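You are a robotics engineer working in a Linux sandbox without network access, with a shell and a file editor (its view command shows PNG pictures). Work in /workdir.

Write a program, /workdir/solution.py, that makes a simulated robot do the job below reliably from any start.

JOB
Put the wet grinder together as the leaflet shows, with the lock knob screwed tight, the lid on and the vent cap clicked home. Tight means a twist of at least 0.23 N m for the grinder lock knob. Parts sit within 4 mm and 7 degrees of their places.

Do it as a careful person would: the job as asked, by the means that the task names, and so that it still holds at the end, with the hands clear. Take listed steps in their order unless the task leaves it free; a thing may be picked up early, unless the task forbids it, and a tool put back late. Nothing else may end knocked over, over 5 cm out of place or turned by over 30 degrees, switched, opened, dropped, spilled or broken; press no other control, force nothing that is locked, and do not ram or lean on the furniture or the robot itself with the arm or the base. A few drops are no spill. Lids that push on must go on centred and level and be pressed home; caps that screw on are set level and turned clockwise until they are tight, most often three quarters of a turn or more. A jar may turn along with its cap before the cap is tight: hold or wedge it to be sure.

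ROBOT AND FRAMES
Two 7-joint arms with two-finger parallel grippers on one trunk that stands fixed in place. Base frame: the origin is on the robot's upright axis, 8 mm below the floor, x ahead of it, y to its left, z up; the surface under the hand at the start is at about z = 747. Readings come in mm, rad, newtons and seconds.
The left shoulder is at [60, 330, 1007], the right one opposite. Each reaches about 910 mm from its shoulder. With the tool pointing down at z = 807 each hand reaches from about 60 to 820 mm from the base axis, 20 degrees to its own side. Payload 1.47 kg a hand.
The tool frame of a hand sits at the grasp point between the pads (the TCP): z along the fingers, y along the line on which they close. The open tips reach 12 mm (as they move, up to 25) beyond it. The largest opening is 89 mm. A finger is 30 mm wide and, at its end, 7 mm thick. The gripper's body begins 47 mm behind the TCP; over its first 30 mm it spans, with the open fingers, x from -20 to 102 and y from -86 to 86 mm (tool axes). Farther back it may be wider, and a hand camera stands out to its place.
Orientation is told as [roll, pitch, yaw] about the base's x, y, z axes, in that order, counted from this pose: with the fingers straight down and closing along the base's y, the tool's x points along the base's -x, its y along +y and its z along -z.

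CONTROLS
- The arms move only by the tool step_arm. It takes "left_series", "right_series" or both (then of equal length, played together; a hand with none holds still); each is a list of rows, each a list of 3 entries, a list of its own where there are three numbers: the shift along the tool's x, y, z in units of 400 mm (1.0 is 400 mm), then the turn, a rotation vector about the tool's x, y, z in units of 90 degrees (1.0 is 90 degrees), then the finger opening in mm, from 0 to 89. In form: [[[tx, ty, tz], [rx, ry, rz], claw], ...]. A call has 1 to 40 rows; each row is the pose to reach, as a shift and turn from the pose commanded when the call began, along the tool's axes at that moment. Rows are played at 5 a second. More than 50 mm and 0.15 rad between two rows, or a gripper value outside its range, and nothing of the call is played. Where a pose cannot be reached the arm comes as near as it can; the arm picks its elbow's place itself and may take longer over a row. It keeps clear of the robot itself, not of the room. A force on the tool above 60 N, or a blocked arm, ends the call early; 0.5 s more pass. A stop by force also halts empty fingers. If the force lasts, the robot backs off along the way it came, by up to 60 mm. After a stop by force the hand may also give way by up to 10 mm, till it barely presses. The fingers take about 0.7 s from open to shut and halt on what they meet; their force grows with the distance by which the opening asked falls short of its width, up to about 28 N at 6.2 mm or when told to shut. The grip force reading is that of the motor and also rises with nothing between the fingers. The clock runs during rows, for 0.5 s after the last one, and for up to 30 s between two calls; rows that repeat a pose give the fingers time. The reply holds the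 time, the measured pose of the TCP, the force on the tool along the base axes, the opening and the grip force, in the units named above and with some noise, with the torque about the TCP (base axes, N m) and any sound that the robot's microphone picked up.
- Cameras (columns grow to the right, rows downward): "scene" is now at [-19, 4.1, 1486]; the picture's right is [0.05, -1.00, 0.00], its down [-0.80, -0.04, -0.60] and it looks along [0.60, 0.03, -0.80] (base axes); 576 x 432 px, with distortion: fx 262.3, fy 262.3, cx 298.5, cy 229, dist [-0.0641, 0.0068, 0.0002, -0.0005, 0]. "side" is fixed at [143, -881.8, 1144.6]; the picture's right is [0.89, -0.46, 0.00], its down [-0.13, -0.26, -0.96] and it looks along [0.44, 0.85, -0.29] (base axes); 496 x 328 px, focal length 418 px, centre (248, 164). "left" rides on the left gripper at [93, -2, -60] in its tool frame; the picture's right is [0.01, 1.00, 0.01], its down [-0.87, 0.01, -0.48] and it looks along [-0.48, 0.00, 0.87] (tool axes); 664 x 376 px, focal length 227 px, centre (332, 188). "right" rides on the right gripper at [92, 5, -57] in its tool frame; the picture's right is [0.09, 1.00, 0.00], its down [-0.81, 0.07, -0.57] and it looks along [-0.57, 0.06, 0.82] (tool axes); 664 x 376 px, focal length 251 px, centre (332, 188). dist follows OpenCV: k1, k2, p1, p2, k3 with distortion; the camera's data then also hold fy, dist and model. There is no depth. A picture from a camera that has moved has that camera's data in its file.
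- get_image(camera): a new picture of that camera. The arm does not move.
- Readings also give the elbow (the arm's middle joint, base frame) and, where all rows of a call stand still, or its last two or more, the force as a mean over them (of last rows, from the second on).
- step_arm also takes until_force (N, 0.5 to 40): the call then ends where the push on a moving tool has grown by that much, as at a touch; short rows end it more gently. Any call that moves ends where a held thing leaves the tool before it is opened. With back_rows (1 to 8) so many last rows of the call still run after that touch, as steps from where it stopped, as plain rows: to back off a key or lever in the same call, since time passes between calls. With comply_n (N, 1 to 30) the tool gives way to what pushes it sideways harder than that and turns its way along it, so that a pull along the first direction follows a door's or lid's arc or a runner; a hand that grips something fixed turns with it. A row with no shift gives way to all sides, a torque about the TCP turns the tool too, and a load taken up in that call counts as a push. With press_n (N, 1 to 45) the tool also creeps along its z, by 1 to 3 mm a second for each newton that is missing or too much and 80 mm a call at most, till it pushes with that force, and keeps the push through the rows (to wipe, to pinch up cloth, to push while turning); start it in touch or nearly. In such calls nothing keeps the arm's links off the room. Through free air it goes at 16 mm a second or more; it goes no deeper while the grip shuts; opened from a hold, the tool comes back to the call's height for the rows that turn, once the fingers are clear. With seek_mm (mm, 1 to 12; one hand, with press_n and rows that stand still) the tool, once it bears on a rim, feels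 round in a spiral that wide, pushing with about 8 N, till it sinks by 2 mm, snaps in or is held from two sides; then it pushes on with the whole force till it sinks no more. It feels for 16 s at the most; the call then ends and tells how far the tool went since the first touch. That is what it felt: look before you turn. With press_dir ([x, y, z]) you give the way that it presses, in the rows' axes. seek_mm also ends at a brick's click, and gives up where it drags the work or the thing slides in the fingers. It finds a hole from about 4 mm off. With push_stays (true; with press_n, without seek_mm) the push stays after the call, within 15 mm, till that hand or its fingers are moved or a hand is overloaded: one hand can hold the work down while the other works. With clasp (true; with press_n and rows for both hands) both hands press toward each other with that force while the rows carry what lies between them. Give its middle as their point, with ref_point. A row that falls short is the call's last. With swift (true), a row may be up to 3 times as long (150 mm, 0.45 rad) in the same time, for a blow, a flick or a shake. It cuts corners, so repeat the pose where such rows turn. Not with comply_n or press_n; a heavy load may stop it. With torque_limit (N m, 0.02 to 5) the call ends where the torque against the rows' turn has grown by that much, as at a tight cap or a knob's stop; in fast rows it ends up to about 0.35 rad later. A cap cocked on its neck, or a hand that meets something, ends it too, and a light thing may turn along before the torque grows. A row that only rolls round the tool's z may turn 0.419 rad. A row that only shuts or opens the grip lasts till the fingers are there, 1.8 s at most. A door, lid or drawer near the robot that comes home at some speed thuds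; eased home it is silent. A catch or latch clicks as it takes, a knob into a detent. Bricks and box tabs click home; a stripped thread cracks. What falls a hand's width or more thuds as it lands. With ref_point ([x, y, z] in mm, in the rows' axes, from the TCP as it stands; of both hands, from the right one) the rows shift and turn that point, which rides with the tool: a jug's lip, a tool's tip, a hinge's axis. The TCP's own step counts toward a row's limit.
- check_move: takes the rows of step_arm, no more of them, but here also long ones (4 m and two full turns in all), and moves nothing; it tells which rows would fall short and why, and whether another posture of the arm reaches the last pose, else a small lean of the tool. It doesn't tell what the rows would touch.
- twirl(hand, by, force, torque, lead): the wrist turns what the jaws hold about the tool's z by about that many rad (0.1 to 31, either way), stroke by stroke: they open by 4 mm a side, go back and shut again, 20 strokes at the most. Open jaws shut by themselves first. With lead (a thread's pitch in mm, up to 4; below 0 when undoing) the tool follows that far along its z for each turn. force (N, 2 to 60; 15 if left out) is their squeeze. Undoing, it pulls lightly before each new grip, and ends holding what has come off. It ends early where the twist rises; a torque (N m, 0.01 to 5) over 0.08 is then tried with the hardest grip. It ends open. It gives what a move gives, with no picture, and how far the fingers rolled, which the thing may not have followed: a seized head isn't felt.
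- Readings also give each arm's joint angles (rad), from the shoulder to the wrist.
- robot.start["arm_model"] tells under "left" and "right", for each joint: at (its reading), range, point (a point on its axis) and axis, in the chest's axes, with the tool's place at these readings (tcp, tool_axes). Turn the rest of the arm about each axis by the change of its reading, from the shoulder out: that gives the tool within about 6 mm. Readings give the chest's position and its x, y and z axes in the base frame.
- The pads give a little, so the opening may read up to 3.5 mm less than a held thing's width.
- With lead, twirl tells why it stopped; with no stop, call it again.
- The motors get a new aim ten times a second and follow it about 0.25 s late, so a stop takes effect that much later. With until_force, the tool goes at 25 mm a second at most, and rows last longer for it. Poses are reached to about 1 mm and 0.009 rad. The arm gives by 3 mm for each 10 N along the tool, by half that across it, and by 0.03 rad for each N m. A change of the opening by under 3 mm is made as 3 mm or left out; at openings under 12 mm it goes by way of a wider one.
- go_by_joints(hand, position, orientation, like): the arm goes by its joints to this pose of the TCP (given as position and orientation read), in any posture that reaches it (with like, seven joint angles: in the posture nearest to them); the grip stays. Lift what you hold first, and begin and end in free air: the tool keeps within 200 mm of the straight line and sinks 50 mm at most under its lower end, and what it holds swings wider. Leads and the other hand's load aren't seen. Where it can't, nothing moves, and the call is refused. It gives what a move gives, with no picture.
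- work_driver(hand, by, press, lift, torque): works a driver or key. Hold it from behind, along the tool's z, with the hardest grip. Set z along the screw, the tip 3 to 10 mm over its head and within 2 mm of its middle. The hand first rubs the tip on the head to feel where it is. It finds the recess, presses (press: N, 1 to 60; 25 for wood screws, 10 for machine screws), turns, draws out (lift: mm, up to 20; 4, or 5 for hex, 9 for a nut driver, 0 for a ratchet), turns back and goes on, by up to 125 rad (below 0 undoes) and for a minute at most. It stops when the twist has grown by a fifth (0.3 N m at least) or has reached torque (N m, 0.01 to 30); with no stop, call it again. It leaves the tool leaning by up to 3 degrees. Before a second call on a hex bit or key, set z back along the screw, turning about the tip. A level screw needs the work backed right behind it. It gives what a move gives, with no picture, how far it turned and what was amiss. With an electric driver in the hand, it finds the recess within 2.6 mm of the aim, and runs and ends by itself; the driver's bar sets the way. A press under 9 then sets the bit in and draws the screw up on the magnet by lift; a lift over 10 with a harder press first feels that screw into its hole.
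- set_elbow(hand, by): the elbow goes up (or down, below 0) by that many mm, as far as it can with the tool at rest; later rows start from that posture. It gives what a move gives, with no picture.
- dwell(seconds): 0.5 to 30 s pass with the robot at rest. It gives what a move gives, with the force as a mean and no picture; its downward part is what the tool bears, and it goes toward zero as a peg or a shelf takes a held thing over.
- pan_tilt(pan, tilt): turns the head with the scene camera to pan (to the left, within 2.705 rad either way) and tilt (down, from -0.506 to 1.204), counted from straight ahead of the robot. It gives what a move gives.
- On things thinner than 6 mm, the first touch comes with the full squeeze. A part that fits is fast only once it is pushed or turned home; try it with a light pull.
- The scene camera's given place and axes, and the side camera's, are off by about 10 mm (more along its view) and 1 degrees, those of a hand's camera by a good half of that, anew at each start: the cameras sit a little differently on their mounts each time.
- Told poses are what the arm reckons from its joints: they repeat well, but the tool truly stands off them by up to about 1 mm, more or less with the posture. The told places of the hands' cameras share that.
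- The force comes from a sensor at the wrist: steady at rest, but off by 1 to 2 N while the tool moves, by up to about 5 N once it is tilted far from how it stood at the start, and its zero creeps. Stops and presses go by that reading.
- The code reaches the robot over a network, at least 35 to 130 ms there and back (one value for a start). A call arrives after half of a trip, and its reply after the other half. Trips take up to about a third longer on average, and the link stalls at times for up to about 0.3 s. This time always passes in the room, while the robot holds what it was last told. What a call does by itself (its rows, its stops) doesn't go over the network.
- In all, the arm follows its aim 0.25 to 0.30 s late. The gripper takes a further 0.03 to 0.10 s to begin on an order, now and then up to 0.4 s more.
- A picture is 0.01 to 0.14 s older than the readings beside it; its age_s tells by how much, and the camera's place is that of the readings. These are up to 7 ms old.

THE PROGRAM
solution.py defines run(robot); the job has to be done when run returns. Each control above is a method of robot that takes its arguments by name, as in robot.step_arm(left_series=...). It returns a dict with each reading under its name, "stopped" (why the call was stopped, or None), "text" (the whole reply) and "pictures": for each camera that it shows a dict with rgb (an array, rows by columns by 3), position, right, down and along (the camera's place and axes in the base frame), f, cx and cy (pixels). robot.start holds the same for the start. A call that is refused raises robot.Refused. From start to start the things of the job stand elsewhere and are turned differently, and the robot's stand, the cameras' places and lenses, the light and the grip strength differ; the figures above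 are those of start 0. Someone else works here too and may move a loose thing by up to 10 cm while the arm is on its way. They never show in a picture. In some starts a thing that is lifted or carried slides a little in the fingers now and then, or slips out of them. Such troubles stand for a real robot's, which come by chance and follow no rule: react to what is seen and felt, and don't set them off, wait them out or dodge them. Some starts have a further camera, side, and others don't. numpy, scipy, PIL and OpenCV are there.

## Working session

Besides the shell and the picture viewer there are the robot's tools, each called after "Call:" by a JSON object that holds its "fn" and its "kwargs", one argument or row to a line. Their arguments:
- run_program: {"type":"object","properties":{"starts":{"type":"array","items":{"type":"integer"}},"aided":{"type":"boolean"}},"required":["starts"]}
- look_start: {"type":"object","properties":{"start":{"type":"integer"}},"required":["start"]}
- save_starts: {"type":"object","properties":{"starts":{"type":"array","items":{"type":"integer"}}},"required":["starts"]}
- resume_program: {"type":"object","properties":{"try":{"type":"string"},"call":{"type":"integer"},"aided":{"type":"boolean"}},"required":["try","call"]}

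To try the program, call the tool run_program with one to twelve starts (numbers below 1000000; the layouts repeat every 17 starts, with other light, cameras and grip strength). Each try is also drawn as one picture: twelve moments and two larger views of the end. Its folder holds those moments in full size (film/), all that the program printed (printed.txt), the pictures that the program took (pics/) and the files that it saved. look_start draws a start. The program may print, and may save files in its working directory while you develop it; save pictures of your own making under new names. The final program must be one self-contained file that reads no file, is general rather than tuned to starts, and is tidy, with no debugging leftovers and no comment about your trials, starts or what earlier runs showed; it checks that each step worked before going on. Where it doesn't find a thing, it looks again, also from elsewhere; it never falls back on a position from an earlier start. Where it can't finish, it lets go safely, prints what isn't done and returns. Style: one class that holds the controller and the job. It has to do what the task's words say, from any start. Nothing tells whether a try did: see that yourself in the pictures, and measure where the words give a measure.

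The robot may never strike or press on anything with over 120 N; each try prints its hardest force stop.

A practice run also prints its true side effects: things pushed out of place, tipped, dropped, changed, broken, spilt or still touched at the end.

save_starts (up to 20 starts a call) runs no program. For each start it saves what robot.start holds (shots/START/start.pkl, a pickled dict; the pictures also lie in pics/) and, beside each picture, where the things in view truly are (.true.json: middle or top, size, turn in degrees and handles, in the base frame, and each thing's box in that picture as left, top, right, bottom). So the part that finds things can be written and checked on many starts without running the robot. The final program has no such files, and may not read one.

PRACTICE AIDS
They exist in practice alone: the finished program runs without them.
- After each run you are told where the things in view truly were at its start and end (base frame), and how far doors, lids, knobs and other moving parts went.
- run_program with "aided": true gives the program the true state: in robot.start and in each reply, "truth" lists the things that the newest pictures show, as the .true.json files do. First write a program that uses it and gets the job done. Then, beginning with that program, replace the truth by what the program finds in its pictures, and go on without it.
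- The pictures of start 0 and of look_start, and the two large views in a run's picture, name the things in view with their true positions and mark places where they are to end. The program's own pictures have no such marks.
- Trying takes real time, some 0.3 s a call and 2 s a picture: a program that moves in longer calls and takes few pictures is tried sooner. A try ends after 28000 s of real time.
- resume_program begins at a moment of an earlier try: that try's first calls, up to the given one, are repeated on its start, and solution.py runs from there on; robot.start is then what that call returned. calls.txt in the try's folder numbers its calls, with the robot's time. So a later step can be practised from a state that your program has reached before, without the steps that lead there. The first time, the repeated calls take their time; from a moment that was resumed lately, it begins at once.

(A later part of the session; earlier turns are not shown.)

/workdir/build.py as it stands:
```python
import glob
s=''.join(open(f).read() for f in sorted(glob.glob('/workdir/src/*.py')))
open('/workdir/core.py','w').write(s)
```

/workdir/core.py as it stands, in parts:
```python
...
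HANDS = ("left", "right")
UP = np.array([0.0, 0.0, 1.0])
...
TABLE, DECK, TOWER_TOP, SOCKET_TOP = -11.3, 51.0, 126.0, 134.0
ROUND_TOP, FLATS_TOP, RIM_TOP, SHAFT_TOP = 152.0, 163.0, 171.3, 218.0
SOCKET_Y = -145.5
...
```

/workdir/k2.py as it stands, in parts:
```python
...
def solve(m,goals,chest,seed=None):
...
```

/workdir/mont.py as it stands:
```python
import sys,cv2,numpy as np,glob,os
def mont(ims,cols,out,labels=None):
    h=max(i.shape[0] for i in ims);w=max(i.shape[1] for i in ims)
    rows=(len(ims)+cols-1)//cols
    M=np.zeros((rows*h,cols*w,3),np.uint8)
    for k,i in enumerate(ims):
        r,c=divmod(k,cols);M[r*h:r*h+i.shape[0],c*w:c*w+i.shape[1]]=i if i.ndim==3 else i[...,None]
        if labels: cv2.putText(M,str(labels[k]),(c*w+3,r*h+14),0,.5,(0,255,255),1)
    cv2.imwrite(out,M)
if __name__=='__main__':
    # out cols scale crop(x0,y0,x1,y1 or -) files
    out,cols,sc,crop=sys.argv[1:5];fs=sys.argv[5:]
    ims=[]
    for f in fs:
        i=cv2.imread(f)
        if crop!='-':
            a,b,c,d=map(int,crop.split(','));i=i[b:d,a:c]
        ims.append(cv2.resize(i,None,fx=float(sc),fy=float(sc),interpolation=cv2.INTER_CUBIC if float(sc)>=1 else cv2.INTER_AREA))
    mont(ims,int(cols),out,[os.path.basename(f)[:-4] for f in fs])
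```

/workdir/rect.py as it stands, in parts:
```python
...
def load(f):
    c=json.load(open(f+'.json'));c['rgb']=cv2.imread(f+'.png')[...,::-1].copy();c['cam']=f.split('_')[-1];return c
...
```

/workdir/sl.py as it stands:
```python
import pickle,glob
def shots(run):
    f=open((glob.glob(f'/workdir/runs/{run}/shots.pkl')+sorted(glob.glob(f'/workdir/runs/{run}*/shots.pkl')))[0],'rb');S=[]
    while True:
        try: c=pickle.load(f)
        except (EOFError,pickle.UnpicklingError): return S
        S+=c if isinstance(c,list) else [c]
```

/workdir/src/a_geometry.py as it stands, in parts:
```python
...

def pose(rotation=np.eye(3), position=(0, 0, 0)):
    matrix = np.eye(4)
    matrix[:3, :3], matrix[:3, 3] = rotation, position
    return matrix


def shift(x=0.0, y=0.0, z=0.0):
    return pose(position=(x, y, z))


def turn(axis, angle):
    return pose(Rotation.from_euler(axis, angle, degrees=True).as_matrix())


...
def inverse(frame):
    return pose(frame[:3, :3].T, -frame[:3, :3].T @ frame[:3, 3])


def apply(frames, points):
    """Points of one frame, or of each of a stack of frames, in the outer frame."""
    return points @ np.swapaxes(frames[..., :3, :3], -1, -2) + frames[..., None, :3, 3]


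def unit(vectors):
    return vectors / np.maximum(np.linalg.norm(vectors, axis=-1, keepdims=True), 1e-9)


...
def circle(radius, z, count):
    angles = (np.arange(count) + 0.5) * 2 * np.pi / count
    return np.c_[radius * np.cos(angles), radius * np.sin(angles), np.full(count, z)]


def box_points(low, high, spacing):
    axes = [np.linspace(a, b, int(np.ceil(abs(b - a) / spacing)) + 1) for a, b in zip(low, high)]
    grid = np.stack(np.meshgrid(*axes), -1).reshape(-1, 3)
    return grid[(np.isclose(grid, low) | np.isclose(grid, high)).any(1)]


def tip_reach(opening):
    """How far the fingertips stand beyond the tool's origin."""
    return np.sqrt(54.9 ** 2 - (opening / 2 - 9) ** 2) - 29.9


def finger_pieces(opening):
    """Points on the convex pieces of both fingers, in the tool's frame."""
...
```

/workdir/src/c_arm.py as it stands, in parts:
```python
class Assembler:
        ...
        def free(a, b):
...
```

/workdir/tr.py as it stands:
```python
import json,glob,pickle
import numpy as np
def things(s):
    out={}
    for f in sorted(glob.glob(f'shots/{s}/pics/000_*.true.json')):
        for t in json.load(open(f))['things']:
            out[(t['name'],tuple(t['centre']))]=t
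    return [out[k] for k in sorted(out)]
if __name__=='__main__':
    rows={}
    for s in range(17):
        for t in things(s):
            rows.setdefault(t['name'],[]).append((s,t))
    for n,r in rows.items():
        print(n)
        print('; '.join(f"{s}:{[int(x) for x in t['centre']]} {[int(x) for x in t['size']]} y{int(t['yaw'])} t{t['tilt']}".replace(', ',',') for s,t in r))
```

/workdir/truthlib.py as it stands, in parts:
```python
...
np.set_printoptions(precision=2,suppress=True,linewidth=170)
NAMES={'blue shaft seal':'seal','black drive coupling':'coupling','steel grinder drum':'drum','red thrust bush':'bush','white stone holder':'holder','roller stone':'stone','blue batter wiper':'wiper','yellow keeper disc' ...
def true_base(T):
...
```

View /workdir/v/a.png

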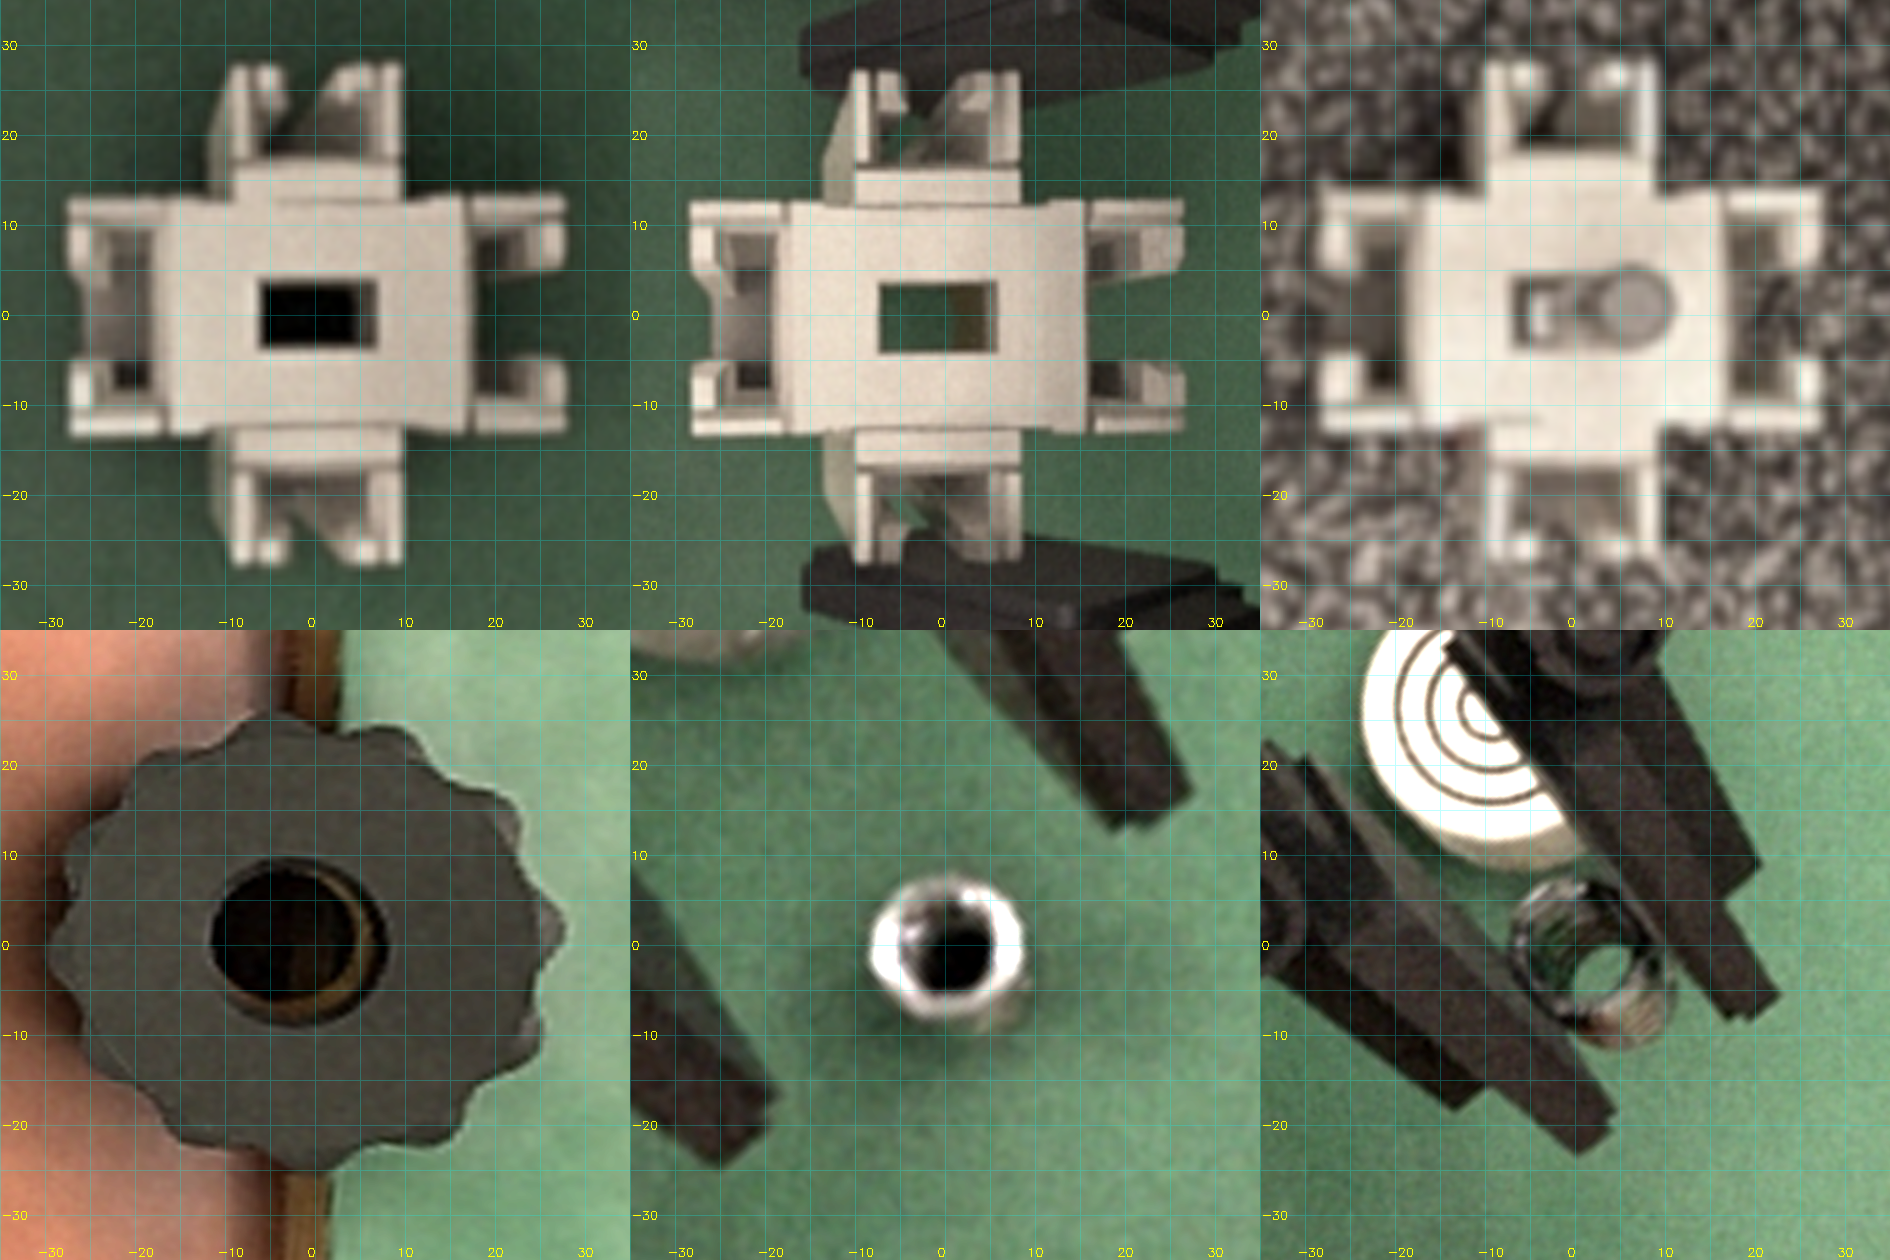

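```bash
cd /workdir && cat > src/b_vision.py <<'EOF'


def ring(radius, lobes=0, depth=0.0):
    """A round outline, anticlockwise, with lobes if it has any."""
    count = 6 * lobes or 4 * int(2.5 * np.sqrt(radius))
    angles = np.arange(count) * 2 * np.pi / count
    return (radius + depth * np.cos(lobes * angles))[:, None] * np.c_[np.cos(angles), np.sin(angles)]


def mirrored(*upper):
    """An outline from its upper half, given from right to left."""
    return np.array([*upper, *[(x, -y) for x, y in upper[::-1]]], float)


def quartered(*first):
    """An outline from its first quarter."""
    return mirrored(*first, *[(-x, y) for x, y in first[::-1]])


def extrusion(outer, low, high, hole=None, frame=np.eye(4), sharp=True):
    """A solid that is an outline drawn out along z. Only a sharp one has edges to be seen."""
    loops = [outer] if hole is None else [outer, hole[::-1]]
    corners = np.vstack(loops)
    before, after = (np.vstack([np.roll(loop, k, 0) for loop in loops]) - corners for k in (1, -1))
    spacing = 1.5 + np.ptp(outer, axis=0).max() / 50
    counts = np.maximum(1, np.round(np.linalg.norm(after, axis=1) / spacing)).astype(int)
    shares = np.concatenate([(np.arange(count) + 0.5) / count for count in counts])
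    sides = np.repeat(np.arange(len(corners)), counts)
    return Record(corners=corners, before=before, after=after, low=low, high=high, frame=frame, sharp=sharp,
                  rim=corners[sides] + shares[:, None] * after[sides], along=unit(after[sides]),
                  heights=np.arange(low + spacing / 2, high, spacing),
                  size=np.hypot(np.linalg.norm(outer, axis=1).max(), (high - low) / 2))


def tube(radius, low, high, bore=0.0, **more):
    return extrusion(ring(radius), low, high, ring(bore) if bore else None, **more)


AXLE = turn("y", 90)
SHAPES = {
    "base": [extrusion(quartered((196.5, 374.5)), -0.5, 0, frame=shift(-81, -35.4)),
             extrusion(quartered((94, 120), (69, 145.5)), 0, DECK - 0.5, frame=shift(y=-46.9), sharp=False),
             extrusion(quartered((79, 42)), DECK, TOWER_TOP, frame=shift(y=SOCKET_Y), sharp=False),
             tube(56.4, DECK - 2, DECK), tube(21.3, TOWER_TOP - 1, SOCKET_TOP, 18, frame=shift(y=SOCKET_Y)),
             tube(7.5, DECK, ROUND_TOP), extrusion(quartered((3.75, 6.6)), ROUND_TOP - 1, FLATS_TOP),
             tube(3.6, FLATS_TOP - 1, SHAFT_TOP)],
    "seal": [tube(16.9, -5.65, 5.65, 8.4)],
    "coupling": [extrusion(ring(24.5, 12, 1.0), -8.5, 8.5, ring(8.4))],
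    "drum": [tube(88.4, -46.1, 46.1, 85.5), tube(11, -46.1, 24, 8.2), tube(86, -46.1, -30, 8.3, sharp=False)],
    "bush": [tube(20.7, -5.65, 5.65, 12.6)],
    "holder": [extrusion(quartered((17.5, 10.4), (24.5, 10.4), (24.5, 4.8), (27.7, 4.8), (27.7, 13.1), (9.3, 13.1),
                                   (9.3, 27.7), (3, 27.7), (3, 24), (6.7, 24), (6.7, 17.3)),
                         -27.3, 27.3, quartered((6.8, 4)))],
    "stone": [tube(31, -27, 15, frame=AXLE), tube(3.75, 14, 24, frame=AXLE), tube(8.5, 23.5, 27.2, frame=AXLE)],
    "wiper": [extrusion(mirrored((30, 5.65), (25.3, 5.65), (25.3, 2.1), (13, 2.1)), -20, 31.5),
              extrusion(mirrored((14, 5.65), (-24.5, 5.65)), 16.5, 31.5),
              extrusion(mirrored((14, 2.35), (-30, 2.35)), -31.5, 17)],
    "keeper": [tube(27.2, -5.2, 5.2, 4.6)],
    "spring": [tube(8.3, -10.35, 10.35, 5.2)],
    "collar": [tube(13.1, -5.2, 5.2, 4.6)],
    "knob": [extrusion(ring(16.6, 8, 0.7), -12.2, 12.2)],
    "lid": [tube(25.5, -5, 21.6, 22.5), tube(91, -14, -12, 90.9)],
    "vent": [tube(23.5, -3, 7.5)],
}


def cross2(a, b):
    return a[..., 0] * b[..., 1] - a[..., 1] * b[..., 0]


def placed(kind, frame, scale):
    """The solids of a thing with their placements in the room."""
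    return [(solid, frame @ np.diag([scale, scale, scale, 1]) @ solid.frame) for solid in SHAPES[kind]]


def hidden(points, eye, solids):
    """Which points the placed solids hide from an eye."""
    result, middle = np.zeros(len(points), bool), points.mean(0)
    spread, sight = np.linalg.norm(points - middle, axis=1).max(), unit(eye - middle)
    for solid, placement in solids:
        centre = apply(placement, UP * (solid.low + solid.high) / 2)[0] - middle
        if np.linalg.norm(centre - max(centre @ sight, 0) * sight) > 1.1 * solid.size + spread:
            continue
        local = np.linalg.inv(placement)
        start = apply(local, points)
        ray = apply(local, eye) - start + 1e-9
        first, last = np.sort(np.clip(((solid.low, solid.high) - start[:, 2:]) / ray[:, 2:], 0, 1)).T
        some = np.flatnonzero((last > first) & ~result)
        offset, ray = solid.corners - start[some, None, :2], ray[some, None]
        side, slope = cross2(ray, offset), cross2(ray, solid.after)
        met = np.where((side > 0) != (side + slope > 0), cross2(offset, solid.after) / (slope + 1e-12), np.inf)
        earlier = (met < first[some, None]).sum(1)
        result[some] = (earlier % 2 == 1) | ((met < last[some, None]).sum(1) > earlier)
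    return result


def edges(solids, eye, others):
    """Points on the edges of placed solids that an eye sees, and the edges' directions."""
    points, directions = [], []
    for solid, placement in solids:
        if not solid.sharp:
            continue
        toward = apply(np.linalg.inv(placement), eye)[:, :2] - solid.corners
        grazed = (cross2(solid.before, toward) * cross2(solid.after, toward) > 0) & (cross2(solid.after, solid.before) > 0)
        posts = (solid.corners - 0.03 * unit(unit(solid.before) + unit(solid.after)))[grazed]
        rim = solid.rim + 0.03 * solid.along[:, ::-1] * (1, -1)
        local = [np.c_[rim, np.full(len(rim), z)] for z in (solid.low, solid.high)]
        local.append(np.c_[np.repeat(posts, len(solid.heights), 0), np.tile(solid.heights, len(posts))])
        level = np.c_[solid.along, np.zeros(len(rim))]
        points.append(apply(placement, np.vstack(local)))
        directions.append(np.vstack([level, level, np.tile(UP, (len(local[2]), 1))]) @ placement[:3, :3].T)
    points, directions = np.vstack(points), unit(np.vstack(directions))
    sight = unit(eye - points)
    seen = ~hidden(points + 0.3 * sight, eye, solids + others) & (abs((sight * directions).sum(1)) < 0.97)
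    return points[seen], directions[seen]


def make_view(shot, tool, opening):
    """A picture of a hand's camera with the camera's told pose and the pixels that the fingers leave free."""
    axes = Rotation.from_matrix(np.array([shot["right"], shot["down"], shot["along"]]).T).as_matrix()
    view = Record(raw=np.array(shot["rgb"], np.uint8), camera=pose(axes, shot["position"]), tool=tool, opening=opening,
                  focal=shot["f"], centre=np.array([shot["cx"], shot["cy"]]) - 0.5)
    view.told = view.camera
    return view


def adjust(view, mount, white):
    """Applies the calibration of its camera to a view."""
    view.camera, view.cues = view.told @ mount, {}
    view.rgb = (view.raw / white).astype(np.float32)
    covered = np.ones(view.raw.shape[:2], np.uint8)
    covered[1:-1, 1:-1] = 0
    for piece in [*finger_pieces(view.opening), box_points((-20, -60, -50), (28, 60, -43), 60)]:
        pixels = project(view, apply(view.tool, piece))
        cv2.fillConvexPoly(covered, cv2.convexHull(np.clip(pixels, -3000, 3000).round().astype(np.int32)), 1)
    view.free = 1 - cv2.dilate(covered, np.ones((7, 7), np.uint8)).astype(np.float32)
    return view


def project(view, points):
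    local = (points - view.camera[:3, 3]) @ view.camera[:3, :3]
    return view.focal * local[..., :2] / np.maximum(local[..., 2:], 1) + view.centre


def sample(image, pixels, method=cv2.INTER_LINEAR):
    """An image's values at pixels; zero outside it."""
    grid = pixels.reshape(len(pixels), -1, 2).astype(np.float32)
    return cv2.remap(image, grid, None, method).reshape(*pixels.shape[:-1], *image.shape[2:])


def calibrate(views):
    """The offset of a camera from its told pose that makes matched points of its views meet."""
    finder, matcher, found, pairs = cv2.SIFT_create(1500, enable_precise_upscale=True), cv2.BFMatcher(), [], []
    for view in views:
        grey = cv2.cvtColor(view.raw, cv2.COLOR_RGB2GRAY)
        grey = cv2.convertScaleAbs(grey, alpha=230 / np.percentile(grey, 99.5))
        spots, marks = finder.detectAndCompute(grey, cv2.erode(view.free, np.ones((31, 31))).astype(np.uint8))
        rays = (np.array([spot.pt for spot in spots]) - view.centre) / view.focal
        found.append((np.c_[rays, np.ones(len(rays))], marks))
    for a, b in itertools.combinations(range(len(views)), 2):
        pairs += [(a, b, found[a][0][best.queryIdx], found[b][0][best.trainIdx])
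                  for best, second in matcher.knnMatch(found[a][1], found[b][1], k=2) if best.distance < 0.72 * second.distance]
    a, b, rays_a, rays_b = map(np.array, zip(*pairs))
    told = np.array([view.told for view in views])

    def misses(offset):
        cameras = told @ motion(offset)
        axes_a, axes_b, baseline = cameras[a, :3, :3], cameras[b, :3, :3], cameras[b, :3, 3] - cameras[a, :3, 3]
        lines_a = np.einsum("nij,ni->nj", axes_a, np.cross(baseline, np.einsum("nij,nj->ni", axes_b, rays_b)))
        lines_b = np.einsum("nij,ni->nj", axes_b, np.cross(baseline, np.einsum("nij,nj->ni", axes_a, rays_a)))
        miss = (lines_a * rays_a).sum(1) / np.linalg.norm(np.c_[lines_a[:, :2], lines_b[:, :2]], axis=1)
        return np.r_[miss * views[0].focal, offset / (40, 40, 40, 4, 4, 4)]

    offset = np.zeros(6)
    for tolerance in (4, 1, 0.3):
        offset = least_squares(misses, offset, loss="cauchy", f_scale=tolerance).x
    return motion(offset)


def motion(offset):
    """The pose for three shifts and a rotation vector."""
    return pose(Rotation.from_rotvec(offset[3:6], degrees=True).as_matrix(), offset[:3])


def tints(rgb):
    """Redness, blueness and brightness, as logarithms, of colours in which white is 1."""
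    logs = np.log(rgb + 0.06)
    return np.stack([logs[..., 0] - logs[..., 1], logs[..., 2] - logs[..., 1], np.log(rgb.max(-1) + 0.06)], -1)


def cues(view, kind):
    """Images that show a kind of thing in a view: its colour, the channels with its edges, and their directions."""
    if kind not in view.cues:
        middle, spread = COLOURS[kind]
        smooth = cv2.GaussianBlur(view.rgb, (0, 0), 0.7)
        colour = (1 / (1 + (((tints(smooth) - middle) / spread) ** 2).sum(-1) ** 3)).astype(np.float32)
        grey = 0.06 if kind == "stone" else 0.33
        channels = smooth @ np.float32([[grey, 0.7, -0.4], [grey, -0.7, -0.4], [grey, 0, 0.8]])
        level = cv2.GaussianBlur(view.rgb.mean(2), (0, 0), 2) + 0.15
        dy, dx = (part / level[..., None] for part in np.gradient(channels, axis=(0, 1)))
        power = cv2.dilate((dx ** 2 + dy ** 2).sum(2), np.ones((3, 3))) + 0.035 ** 2
        weight = 0.25 + 0.75 * cv2.dilate(colour, np.ones((5, 5)))
        grain = np.dstack([(dx ** 2 - dy ** 2).sum(2), 2 * (dx * dy).sum(2)]) * (weight / power)[..., None]
        view.cues[kind] = Record(colour=colour, channels=channels, level=level, weight=weight,
                                 grain=cv2.GaussianBlur(grain, (0, 0), 0.6) * view.free[..., None])
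    return view.cues[kind]


def drawn(view, solids, others):
    """The visible edge points of placed solids, their pixels, and the edges' normals in the picture."""
    points, directions = edges(solids, view.camera[:3, 3], others)
    pixels = project(view, points)
    return points, pixels, unit(project(view, points + 0.1 * directions) - pixels)[:, ::-1] * (1, -1)


def support(kind, frame, scale, views, others, shifts=np.zeros((1, 3))):
    """How well the views show a thing's edges, for each shift of its pose."""
    total, count = np.zeros(len(shifts)), np.full(len(shifts), 12.0)
    for view in views:
        points, _, normals = drawn(view, placed(kind, frame, scale), others)
        if len(points):
            pixels, (u, v) = project(view, points + shifts[:, None]), normals.T
            total += (sample(cues(view, kind).grain, pixels) * np.c_[u * u - v * v, 2 * u * v]).sum((1, 2))
            count += sample(view.free, pixels).sum(1)
    return total / count


def nearest_edges(view, kind, pixels, normals, reach):
    """How far along its normal the best edge lies from each pixel, and how much it counts."""
    cue, steps = cues(view, kind), np.arange(-reach - 1, reach + 1.1, 0.25)
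    track = pixels[:, None] + steps[:, None] * normals[:, None]
    across = normals[:, None, ::-1] * (1, -1)
    profile = sum(sample(cue.channels, track + k * across, cv2.INTER_CUBIC) for k in (-1, 0, 1)) / 3
    slope = np.linalg.norm(profile[:, 4:] - profile[:, :-4], axis=2) / (sample(cue.level, pixels)[:, None] + 1e-3)
    left, middle, right, steps = slope[:, :-4], slope[:, 2:-2], slope[:, 4:], steps[4:-4]
    peak = (middle >= slope[:, 1:-3]) & (middle > slope[:, 3:-1])
    merit = peak * middle * sample(cue.weight * view.free, track[:, 4:-4])
    rows, best = np.arange(len(pixels)), (merit / (1 + (steps / reach) ** 2)).argmax(1)
    between = 0.25 * (right - left) / np.maximum(2 * middle - left - right, 1e-6)
    return steps[best] + np.clip(between[rows, best], -0.2, 0.2), merit[rows, best] ** 2 / (merit[rows, best] ** 2 + 0.06 ** 2)


def refine(kind, frame, scale, views, others, spread, prior=None, axes=np.eye(3), reaches=(3, 2, 1.5, 1.5)):
    """Fits a thing's pose and scale to the edges in the views.

    Spread tells how far its shifts along the axes, its turns about them and its scale may differ from the prior.
    """
    prior, first_scale, stiffness = frame if prior is None else prior, scale, np.diag(np.maximum(spread, 1e-4) ** -2.0)
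    for reach in reaches:
        rows, offsets, weights = [np.zeros((0, 7))], [[]], [[]]
        for view in views:
            points, pixels, normals = drawn(view, placed(kind, frame, scale), others)
            if not len(points):
                continue
            offset, weight = nearest_edges(view, kind, pixels, normals, reach)
            depth = (points - view.camera[:3, 3]) @ view.camera[:3, 2]
            pull = np.c_[normals * view.focal, -((pixels - view.centre) * normals).sum(1)] / np.maximum(depth, 1)[:, None]
            pull, lever = pull @ view.camera[:3, :3].T, points - frame[:3, 3]
            rows.append(np.c_[pull @ axes, np.radians(np.cross(lever, pull)) @ axes, (pull * lever).sum(1)])
            offsets.append(offset)
            weights.append(weight * 200 / (weight.sum() + 30))
        rows, offsets, weights = np.vstack(rows), np.concatenate(offsets), np.concatenate(weights)
        twist = Rotation.from_matrix(frame[:3, :3] @ prior[:3, :3].T).as_rotvec(degrees=True)
        apart = np.r_[(frame[:3, 3] - prior[:3, 3]) @ axes, twist @ axes, scale / first_scale - 1]
        step = np.zeros(7)
        for tolerance in (reach, reach / 2, reach / 3, reach / 3):
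            weighted = rows.T * weights / (1 + ((offsets - rows @ step) / tolerance) ** 2)
            step = np.linalg.solve(weighted @ rows + stiffness, weighted @ offsets - stiffness @ apart)
        pivot = pose(axes, frame[:3, 3])
        frame, scale = pivot @ motion(step) @ inverse(pivot) @ frame, scale * (1 + step[6])
    return frame, scale
COLOURS={k:((0,0,0),(9,9,9)) for k in SHAPES}
EOF
python build.py
cat > vlib.py <<'EOF'
import pickle,os,time,sys
from truthlib import *
from sl import shots
from mont import mont
import tr
def toolof(c):
    h=c['cam'];return pose(Rotation.from_euler('xyz',c['state'][h+'_orientation']).as_matrix()@np.diag([-1.,1,-1]),c['state'][h+'_position'])
def views(run):
    V=[]
    for c in shots(run):
        v=adjust(make_view(c,toolof(c),c['state'][c['cam']+'_opening']),pose(),np.full(3,200.));v.tag=c.get('tag','');v.cam=c['cam'];v.truth=c.get('truth') or [];V.append(v)
    return V
def vec(M): return np.r_[M[:3,3],Rotation.from_matrix(M[:3,:3]).as_rotvec(degrees=True)]
def overlay(v,things,others=[],size=360,margin=10,gain=220,full=False):
    P=[drawn(v,placed(*t),others)[1] for t in things];A=np.vstack(P)
    if full or not len(A): lo,k,W,H=np.zeros(2),size/376,int(size*664/376),size
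    else:
        A=A[sample(v.free,A)>.5] if (sample(v.free,A)>.5).any() else A
        c=(A.max(0)+A.min(0))/2;r=np.ptp(A,axis=0).max()/2+margin;lo=c-r;k=size/2/r;W=H=size
    M=np.array([[k,0,-lo[0]*k],[0,k,-lo[1]*k]])
    im=np.clip(v.rgb[...,::-1],0,2)**.75*gain
    i=np.clip(cv2.warpAffine(im,M,(W,H),flags=cv2.INTER_CUBIC),0,255).astype(np.uint8)
    f=(cv2.warpAffine(v.free,M,(W,H))>.5).astype(np.uint8);i[cv2.dilate(f,np.ones((2,2)))>f]=(255,128,0)
    for p in P:
        if len(p):
            for q in (p[sample(v.free,p)>.5]-lo)*k: cv2.circle(i,(int(round(q[0])),int(round(q[1]))),1,(255,0,255),-1)
    return i
EOF
cat > t5.py <<'EOF'
from vlib import *
ims=[]
for run in ('019_start1','017_start1','019_start3','019_start4','019_start5','017_start2','017_start7','017_start10'):
    V=[v for v in views(run) if 'survey' in v.tag];st=int(run.split('start')[1])
    M={}
    for h in HANDS:
        t=time.time();M[h]=calibrate([v for v in V if v.cam==h]);print(run,h,vec(M[h]),round(time.time()-t,1))
    for v in V: adjust(v,M[v.cam],np.full(3,200.))
    B,s=true_base(tr.things(st));t=time.time()
    F,s2=refine('base',B,s,V,[],(9,9,9,1,1,3,.03),reaches=(4,3,2,1.5,1.5))
    print('   ',vec(B),round(s,3),vec(inverse(B)@F),round(s2,4),round(time.time()-t,1))
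    print('   ',np.array([vec(inverse(F)@refine('base',F,s2,[v],[],(9,9,0,0,0,0,0))[0])[:2] for v in V]).round(1).tolist())
    pickle.dump((M,F,s2),open(f'runs/{run}/cal.pkl','wb'))
    if run=='019_start4': ims=[overlay(V[k],[('base',F,s2)],size=560,full=True) for k in (1,2,7,9)]
mont(ims,2,'v/a.png')
EOF
python t5.py
```

```text
019_start1 left [ 1.88 -2.46 -0.71 -0.42  0.1  -0.23] 0.4
019_start1 right [ 3.75 -0.17 -2.29  0.44 -0.14  0.86] 0.3
    [750.56 -19.1  750.88   0.     0.    -3.  ] 1.044 [ 0.92 -0.1   1.8  -0.12 -0.24 -0.29] 1.0433 0.9
    [[-0.4, 0.1], [-0.3, 0.2], [-0.3, -0.7], [-0.2, -0.1], [-0.3, 0.3], [0.4, -0.2], [0.4, 0.6], [-0.1, 0.4], [0.4, -0.1], [0.4, -2.7], [0.0, 1.4], [-0.2, -1.0]]
017_start1 left [ 0.92 -3.22  0.19 -0.54  0.23 -0.21] 0.3
017_start1 right [ 4.14  0.36 -1.83  0.44 -0.21  0.84] 0.3
    [750.56 -19.1  750.88   0.     0.    -3.  ] 1.044 [ 0.97 -0.59  0.18 -0.28 -0.2  -0.16] 1.0469 0.8
    [[-0.2, 0.6], [0.3, -0.4], [0.5, -0.3], [0.7, -0.1], [-1.5, 0.3], [1.4, -1.0], [-0.1, -0.3], [-0.2, 1.0], [-0.0, 0.1], [0.3, 0.5], [-0.1, 0.4], [-0.5, -0.9]]
019_start3 left [ 4.18  3.54  1.88 -0.15  0.12 -0.31] 0.2
019_start3 right [ 5.49  4.66  8.29 -0.22  0.29 -0.24] 0.2
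    [655.66  44.58 743.04   0.     0.    -2.  ] 1.015 [-1.15  0.    0.05 -0.24 -0.1   0.57] 1.015 0.8
    [[-0.5, 1.0], [-0.2, 1.1], [0.2, 0.6], [0.3, 1.9], [0.1, 0.0], [-0.2, -0.7], [-0.9, 0.3], [0.1, 0.7], [0.5, -0.3], [0.3, -0.3], [-0.2, -0.9], [-1.3, -1.1]]
019_start4 left [ 0.68  1.36 -1.55  0.3   0.52  0.03] 0.3
019_start4 right [-0.29  4.29 -8.71 -0.66  0.48 -0.21] 0.3
    [618.81  17.44 742.1    0.     0.     5.  ] 1.003 [-0.88  2.67 -0.42 -0.08 -0.24  0.21] 1.0037 0.8
    [[0.1, 0.6], [-0.0, 1.0], [0.1, 1.0], [0.3, 1.1], [0.1, -0.6], [0.1, -0.8], [-0.2, -0.7], [-0.4, -0.3], [-0.3, -0.3], [-0.0, -0.4], [0.4, -1.5], [-0.7, -0.8]]
019_start5 left [ 4.6   2.02 -0.27  0.15 -0.01  0.61] 0.3
019_start5 right [ 2.2  -8.46  4.29 -0.64 -0.14 -0.28] 0.3
    [691.63   6.6  758.09   0.     0.    10.  ] 1.014 [-0.23  1.48  1.47 -0.24 -0.31 -0.15] 1.0091 0.8
    [[-0.1, 0.1], [0.4, 0.0], [-0.4, -0.8], [-0.6, -0.5], [-0.1, -0.0], [0.1, 0.1], [-0.1, 0.3], [-0.2, 0.6], [-0.0, 0.4], [0.1, 0.2], [0.4, 0.5], [0.3, -0.6]]
017_start2 left [ 4.95  9.03 -4.22 -0.05  0.43 -0.45] 0.3
017_start2 right [-1.52 -2.87  4.17 -0.27  0.41 -0.38] 0.3
    [615.29  69.94 746.1    0.     0.     4.  ] 0.999 [-0.87  1.29 -0.85  0.24 -0.09 -0.29] 1.0003 0.8
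    [[1.8, -4.4], [1.0, -3.3], [1.1, -0.3], [0.8, 1.4], [-0.1, 3.2], [-1.2, -1.6], [0.4, 0.0], [0.6, -0.1], [-0.4, 0.4], [0.6, -0.2], [1.9, 0.0], [0.1, -0.5]]
017_start7 left [ 4.61 -0.11  8.71 -0.43  0.44  0.35] 0.3
017_start7 right [-1.6  -4.38  0.03  0.9   0.21 -0.13] 0.3
    [ 608.04 -128.64  755.05    0.      0.    -11.  ] 1.055 [-0.22  1.66  0.41 -0.13 -0.17 -0.22] 1.0508 0.8
    [[-0.2, 0.0], [-0.3, 0.5], [0.4, 0.4], [0.2, 0.1], [-0.3, -0.0], [0.3, -0.4], [0.0, -0.1], [0.4, 0.4], [-0.2, -0.0], [0.3, 0.2], [-0.0, 0.0], [0.2, -0.4]]
017_start10 left [-0.68  2.39 -1.36  0.55  0.31 -0.08] 0.3
017_start10 right [  2.87 -10.89 -11.86  -0.41   0.03  -0.99] 0.3
    [588.2  133.67 756.05   0.     0.     3.  ] 1.053 [-0.02  1.79  2.   -0.16 -0.44  0.1 ] 1.054 0.8
    [[0.3, -0.4], [0.0, 0.1], [-0.5, 0.8], [0.0, 0.3], [0.2, 0.4], [-0.6, -0.6], [-1.0, 0.2], [1.2, -1.2], [-0.7, 2.2], [2.5, 0.2], [1.4, -3.5], [3.4, -0.3]]
```

View /workdir/v/a.png

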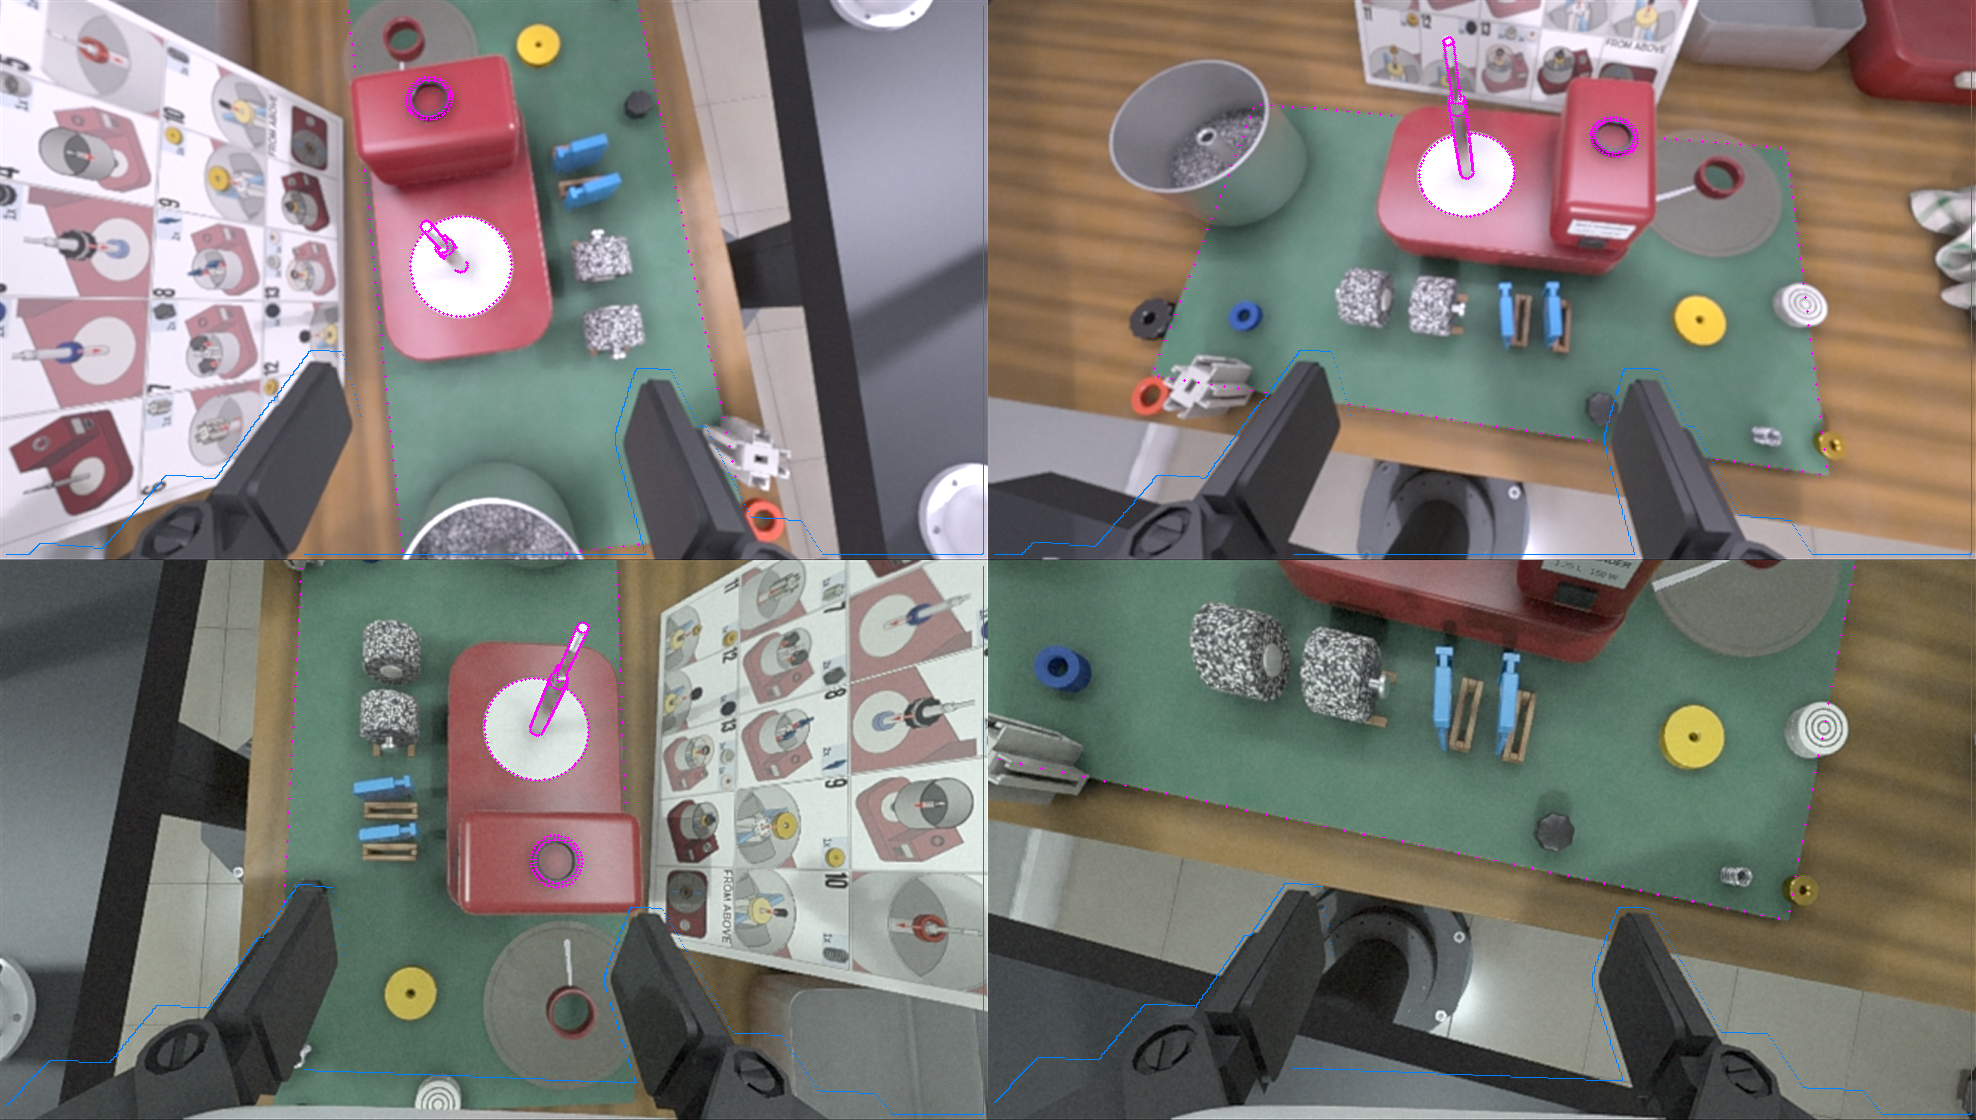

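```bash
cd /workdir && python - <<'EOF'
p='src/b_vision.py';s=open(p).read()
a=s.index("def refine(")
s=s[:a]+'''def pulls(kind, frame, scale, view, others, reach):
    """For a thing's edge points in a view: how their motion shows in the picture, and how far it should go."""
    points, pixels, normals = drawn(view, placed(kind, frame, scale), others)
    offsets, weights = nearest_edges(view, kind, pixels, normals, reach)
    depth = np.maximum((points - view.camera[:3, 3]) @ view.camera[:3, 2], 1)
    slopes = np.c_[normals * view.focal, -((pixels - view.centre) * normals).sum(1)] / depth[:, None]
    return Record(points=points, slopes=slopes @ view.camera[:3, :3].T, offsets=offsets,
                  weights=weights * 200 / (weights.sum() + 30))


def effects(pull, pivot):
    """How shifts along a frame's axes, turns about them and a growth from its origin move edge pixels."""
    levers, axes = pull.points - pivot[:3, 3], pivot[:3, :3]
    return np.c_[pull.slopes @ axes, np.radians(np.cross(levers, pull.slopes)) @ axes, (pull.slopes * levers).sum(1)]


def robust_step(rows, found, reach, spread, apart):
    """The step that best follows the pulls, held back by a prior from which the estimate lies so far apart."""
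    rows, stiffness = np.vstack(rows), np.diag(np.maximum(spread, 1e-4) ** -2.0)
    offsets, weights = np.concatenate([pull.offsets for pull in found]), np.concatenate([pull.weights for pull in found])
    step = np.zeros(len(spread))
    for tolerance in (reach, reach / 2, reach / 3, reach / 3):
        weighted = rows.T * weights / (1 + ((offsets - rows @ step) / tolerance) ** 2)
        step = np.linalg.solve(weighted @ rows + stiffness, weighted @ offsets - stiffness @ apart)
    return step


def refine(kind, frame, scale, views, others, spread, prior=None, axes=np.eye(3), reaches=(3, 2, 1.5, 1.5)):
    """Fits a thing's pose to the edges in the views.

    Spread tells how far its shifts along the axes and its turns about them may differ from the prior.
    """
    prior = frame if prior is None else prior
    for reach in reaches:
        found, pivot = [pulls(kind, frame, scale, view, others, reach) for view in views], pose(axes, frame[:3, 3])
        twist = Rotation.from_matrix(frame[:3, :3] @ prior[:3, :3].T).as_rotvec(degrees=True)
        apart = np.r_[(frame[:3, 3] - prior[:3, 3]) @ axes, twist @ axes]
        step = robust_step([effects(pull, pivot)[:, :6] for pull in found], found, reach, spread, apart)
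        frame = pivot @ motion(step) @ inverse(pivot) @ frame
    return frame


def refine_rig(base, scale, views, mounts):
    """Fits the grinder's pose and scale and both cameras' offsets together."""
    for reach in (5, 4, 3, 2, 2, 1.5, 1.5):
        rows, found = [], []
        for view in views:
            view.camera = view.told @ mounts[view.hand]
            found.append(pulls("base", base, scale, view, [], reach))
            own = -effects(found[-1], view.camera)[:, :6]
            rows.append(np.hstack([effects(found[-1], base), *(own * (hand == view.hand) for hand in HANDS)]))
        spread = np.r_[9, 9, 9, 0, 0, 3, 0.03, np.tile((3, 3, 3, 0.4, 0.4, 0.4), 2)]
        step = robust_step(rows, found, reach, spread, np.zeros(19))
        base, scale = base @ motion(step), scale * (1 + step[6])
        mounts = {hand: mounts[hand] @ motion(offset) for hand, offset in zip(HANDS, step[7:].reshape(2, 6))}
    return base, scale, mounts
COLOURS={k:((0,0,0),(9,9,9)) for k in SHAPES}
'''
s=s.replace('''    grid = pixels.reshape(len(pixels), -1, 2).astype(np.float32)
''','''    if not pixels.size:
        return np.zeros((*pixels.shape[:-1], *image.shape[2:]))
    grid = pixels.reshape(len(pixels), -1, 2).astype(np.float32)
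''')
s=s.replace("def make_view(shot, tool, opening):","def make_view(shot, hand, tool, opening):").replace("tool=tool, opening=opening,","hand=hand, tool=tool, opening=opening,")
open(p,'w').write(s)
EOF
python build.py; sed -i "s/make_view(c,toolof(c)/make_view(c,c['cam'],toolof(c)/" vlib.py
cat > t5.py <<'EOF'
from vlib import *
import core
R=[]
for run in ('019_start1','017_start1','019_start3','019_start4','019_start5','017_start2','017_start7','017_start10'):
    V=[v for v in views(run) if 'survey' in v.tag];st=int(run.split('start')[1])
    M={h:calibrate([v for v in V if v.cam==h]) for h in HANDS}
    for v in V: adjust(v,M[v.cam],np.full(3,200.))
    B,s=true_base(tr.things(st));t=time.time()
    F,s2,M=refine_rig(B,s,V,M)
    for v in V: v.camera=v.told@M[v.cam]
    print(run,vec(M['left']),vec(M['right']),'\n   ',round(s,3),vec(inverse(B)@F),round(s2,4),round(time.time()-t,1))
    print('   ',np.array([vec(inverse(F)@refine('base',F,s2,[v],[],(9,9,0,0,0,0)))[:2] for v in V]).round(1).tolist())
    pickle.dump((M,F,s2),open(f'runs/{run}/cal.pkl','wb'))
    full=SHAPES['base'];r=[]
    for i in (0,3,4,5,7):
        SHAPES['base']=full;oth=placed('base',F,s2);SHAPES['base']=[full[i]]
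        G,k=F,s2;c=apply(full[i].frame,UP*full[i].high)[0]
        for reach in (2,1.5,1.5):
            fo=[pulls('base',G,k,v,oth[:i]+oth[i+1:] if i!=3 else oth[2:3]+oth[5:],reach) for v in V]
            st_=robust_step([effects(p,G) for p in fo],fo,reach,(9,9,9 if i!=5 else 0,0,0,1 if i==0 else 0,.05 if i<5 else 0),np.zeros(7));G=G@motion(st_);k*=1+st_[6]
        r.append(np.r_[apply(inverse(F)@G,c*k)[0]/s2-c,100*(k/s2-1)])
    SHAPES['base']=full;R.append(r)
print(np.mean(R,0));print(np.std(R,0))
EOF
python t5.py
```

```text
019_start1 [ 2.14 -3.1  -0.08 -0.52  0.07 -0.18] [ 6.29 -0.66  0.79  0.28 -0.43  0.89] 
    1.044 [ 0.74 -0.65  0.1  -0.   -0.   -0.32] 1.0426 1.0
    [[-0.3, 0.3], [-0.2, 0.2], [0.3, 0.2], [-0.0, -0.1], [-0.1, 0.1], [0.4, -0.5], [-0.4, 0.2], [-0.2, -0.3], [0.1, 0.1], [0.3, -0.6], [-0.1, -2.2], [-0.0, -1.8]]
017_start1 [ 0.68 -6.31 -1.04 -1.1   0.21 -0.24] [ 4.06 -2.66 -1.34 -0.11 -0.2   0.94] 
    1.044 [ 1.06 -0.16 -1.68 -0.   -0.   -0.34] 1.0501 1.0
    [[-0.1, -0.1], [-0.1, -0.1], [1.3, -0.7], [0.1, 0.2], [-0.1, -2.1], [1.1, -3.2], [-0.1, 0.2], [-0.2, 0.5], [0.4, 0.5], [-0.5, 0.3], [0.0, -2.3], [0.3, -0.8]]
019_start3 [ 5.18  2.26  4.08 -0.35  0.12 -0.29] [ 4.91  3.01 13.03 -0.48  0.33 -0.14] 
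    1.015 [-1.51 -0.29 -2.44 -0.   -0.    0.54] 1.0128 1.0
    [[-0.1, 0.7], [-0.9, 1.2], [0.8, 0.3], [0.0, 0.1], [-0.1, -0.2], [0.2, -0.9], [-0.8, -0.4], [-0.4, 0.1], [0.5, 0.2], [0.3, -0.1], [0.1, -1.3], [-0.3, -1.1]]
019_start4 [ 1.54 -0.22 -0.25  0.04  0.55  0.12] [ 0.18  3.36 -7.65 -0.83  0.41 -0.27] 
    1.003 [-1.88  2.4  -1.2  -0.   -0.    0.2 ] 1.0002 1.0
    [[-0.1, 0.4], [-0.5, 1.1], [0.6, 0.2], [-0.0, 0.2], [0.0, -0.5], [0.1, -0.3], [-0.1, -0.5], [-0.1, 0.1], [0.1, 0.1], [-0.0, -0.7], [0.2, -2.4], [-0.1, -0.0]]
019_start5 [ 4.85  0.52  0.4  -0.19 -0.06  0.57] [ 4.16 -9.39  6.78 -0.89 -0.27 -0.33] 
    1.014 [-0.53  1.47 -1.43 -0.   -0.   -0.1 ] 1.01 1.0
    [[-0.1, 0.2], [0.5, 0.0], [-0.3, -0.1], [-0.2, -0.3], [0.0, -0.0], [0.4, -0.3], [-0.3, -0.1], [0.2, 0.7], [-0.2, 0.1], [-0.1, -0.8], [0.0, 0.6], [0.3, -0.0]]
017_start2 [ 6.12  7.77 -0.69 -0.22  0.29 -0.57] [ 0.23 -2.88  1.06 -0.42  0.15 -0.55] 
    0.999 [-1.51  1.19  1.65 -0.   -0.   -0.28] 0.9938 1.0
    [[-0.3, 0.9], [0.2, -0.4], [-0.7, 0.8], [-0.2, 0.1], [0.1, -0.0], [-0.1, -0.2], [-0.8, -1.8], [-0.3, -0.1], [-0.1, -0.3], [0.1, 0.1], [0.1, -0.1], [0.3, -4.0]]
017_start7 [ 4.59 -0.38  4.76 -0.44  0.44  0.44] [-1.22 -4.11 -1.96  0.77  0.23 -0.09] 
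    1.055 [-0.67  1.22  3.12 -0.   -0.   -0.35] 1.0502 1.0
    [[-0.1, 0.4], [-0.3, -0.3], [0.4, 0.0], [0.2, 0.0], [0.0, -0.1], [0.1, -0.1], [-0.2, -0.0], [-0.3, -0.3], [0.7, 0.1], [-0.7, 0.6], [0.1, -0.0], [0.3, -0.2]]
017_start10 [ 0.13  2.12  2.87  0.39  0.18 -0.18] [-0.86 -5.85 -2.5  -0.23  0.37 -0.59] 
    1.053 [-0.8   1.96 -2.67  0.   -0.    0.04] 1.0516 1.0
    [[-0.2, 0.1], [-0.0, -0.1], [0.4, 1.1], [0.4, 0.7], [0.4, 0.4], [-0.0, -0.7], [-0.2, -0.6], [-0.1, 0.1], [-0.7, 0.1], [0.2, 0.8], [0.1, 0.1], [0.2, -0.4]]
[[ 0.51 -1.25 -1.06  0.25]
 [-0.14  0.26  0.7   0.1 ]
 [-0.39  0.29 -0.67 -3.28]
 [-0.03  0.19 -0.   -0.  ]
 [-0.18  0.03  0.41 -0.  ]]
[[0.14 0.32 0.46 0.2 ]
 [0.12 0.13 0.21 0.36]
 [0.31 0.34 0.3  0.93]
 [0.13 0.08 0.   0.  ]
 [0.53 0.19 0.51 0.  ]]
```

```bash
cd /workdir && cat > t6.py <<'EOF'
from vlib import *
ims=[]
for run,h in (('019_start4','left'),('017_start7','right')):
    V=[v for v in views(run) if 'survey' in v.tag and v.cam==h];M=pickle.load(open(f'runs/{run}/cal.pkl','rb'))[0]
    v=adjust(V[0],M[h],np.full(3,200.));im=np.mean([x.raw for x in V],0)[...,::-1]
    y=v.opening/2;z=tip_reach(v.opening)
    for sg in (-1,1):
        P=np.array([[x,sg*(y+t),z-l] for x in(-15,15) for t in(0,7) for l in(0,50)]);q=project(v,apply(v.tool,P))
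        lo=q.mean(0)-(80,75);k=6
        i=np.clip(cv2.warpAffine(im*2.6,np.array([[k,0,-lo[0]*k],[0,k,-lo[1]*k]]),(960,800),flags=cv2.INTER_CUBIC),0,255).astype(np.uint8)
        for a in range(8):
            for b in(1,2,4):
                if not a&b: cv2.line(i,tuple(((q[a]-lo)*k).astype(int)),tuple(((q[a|b]-lo)*k).astype(int)),(255,0,255),1)
        ims.append(i)
mont([cv2.resize(i,None,fx=.75,fy=.75,interpolation=cv2.INTER_AREA) for i in ims],2,'v/a.png')
EOF
python t6.py
```

```text
(no output)
```

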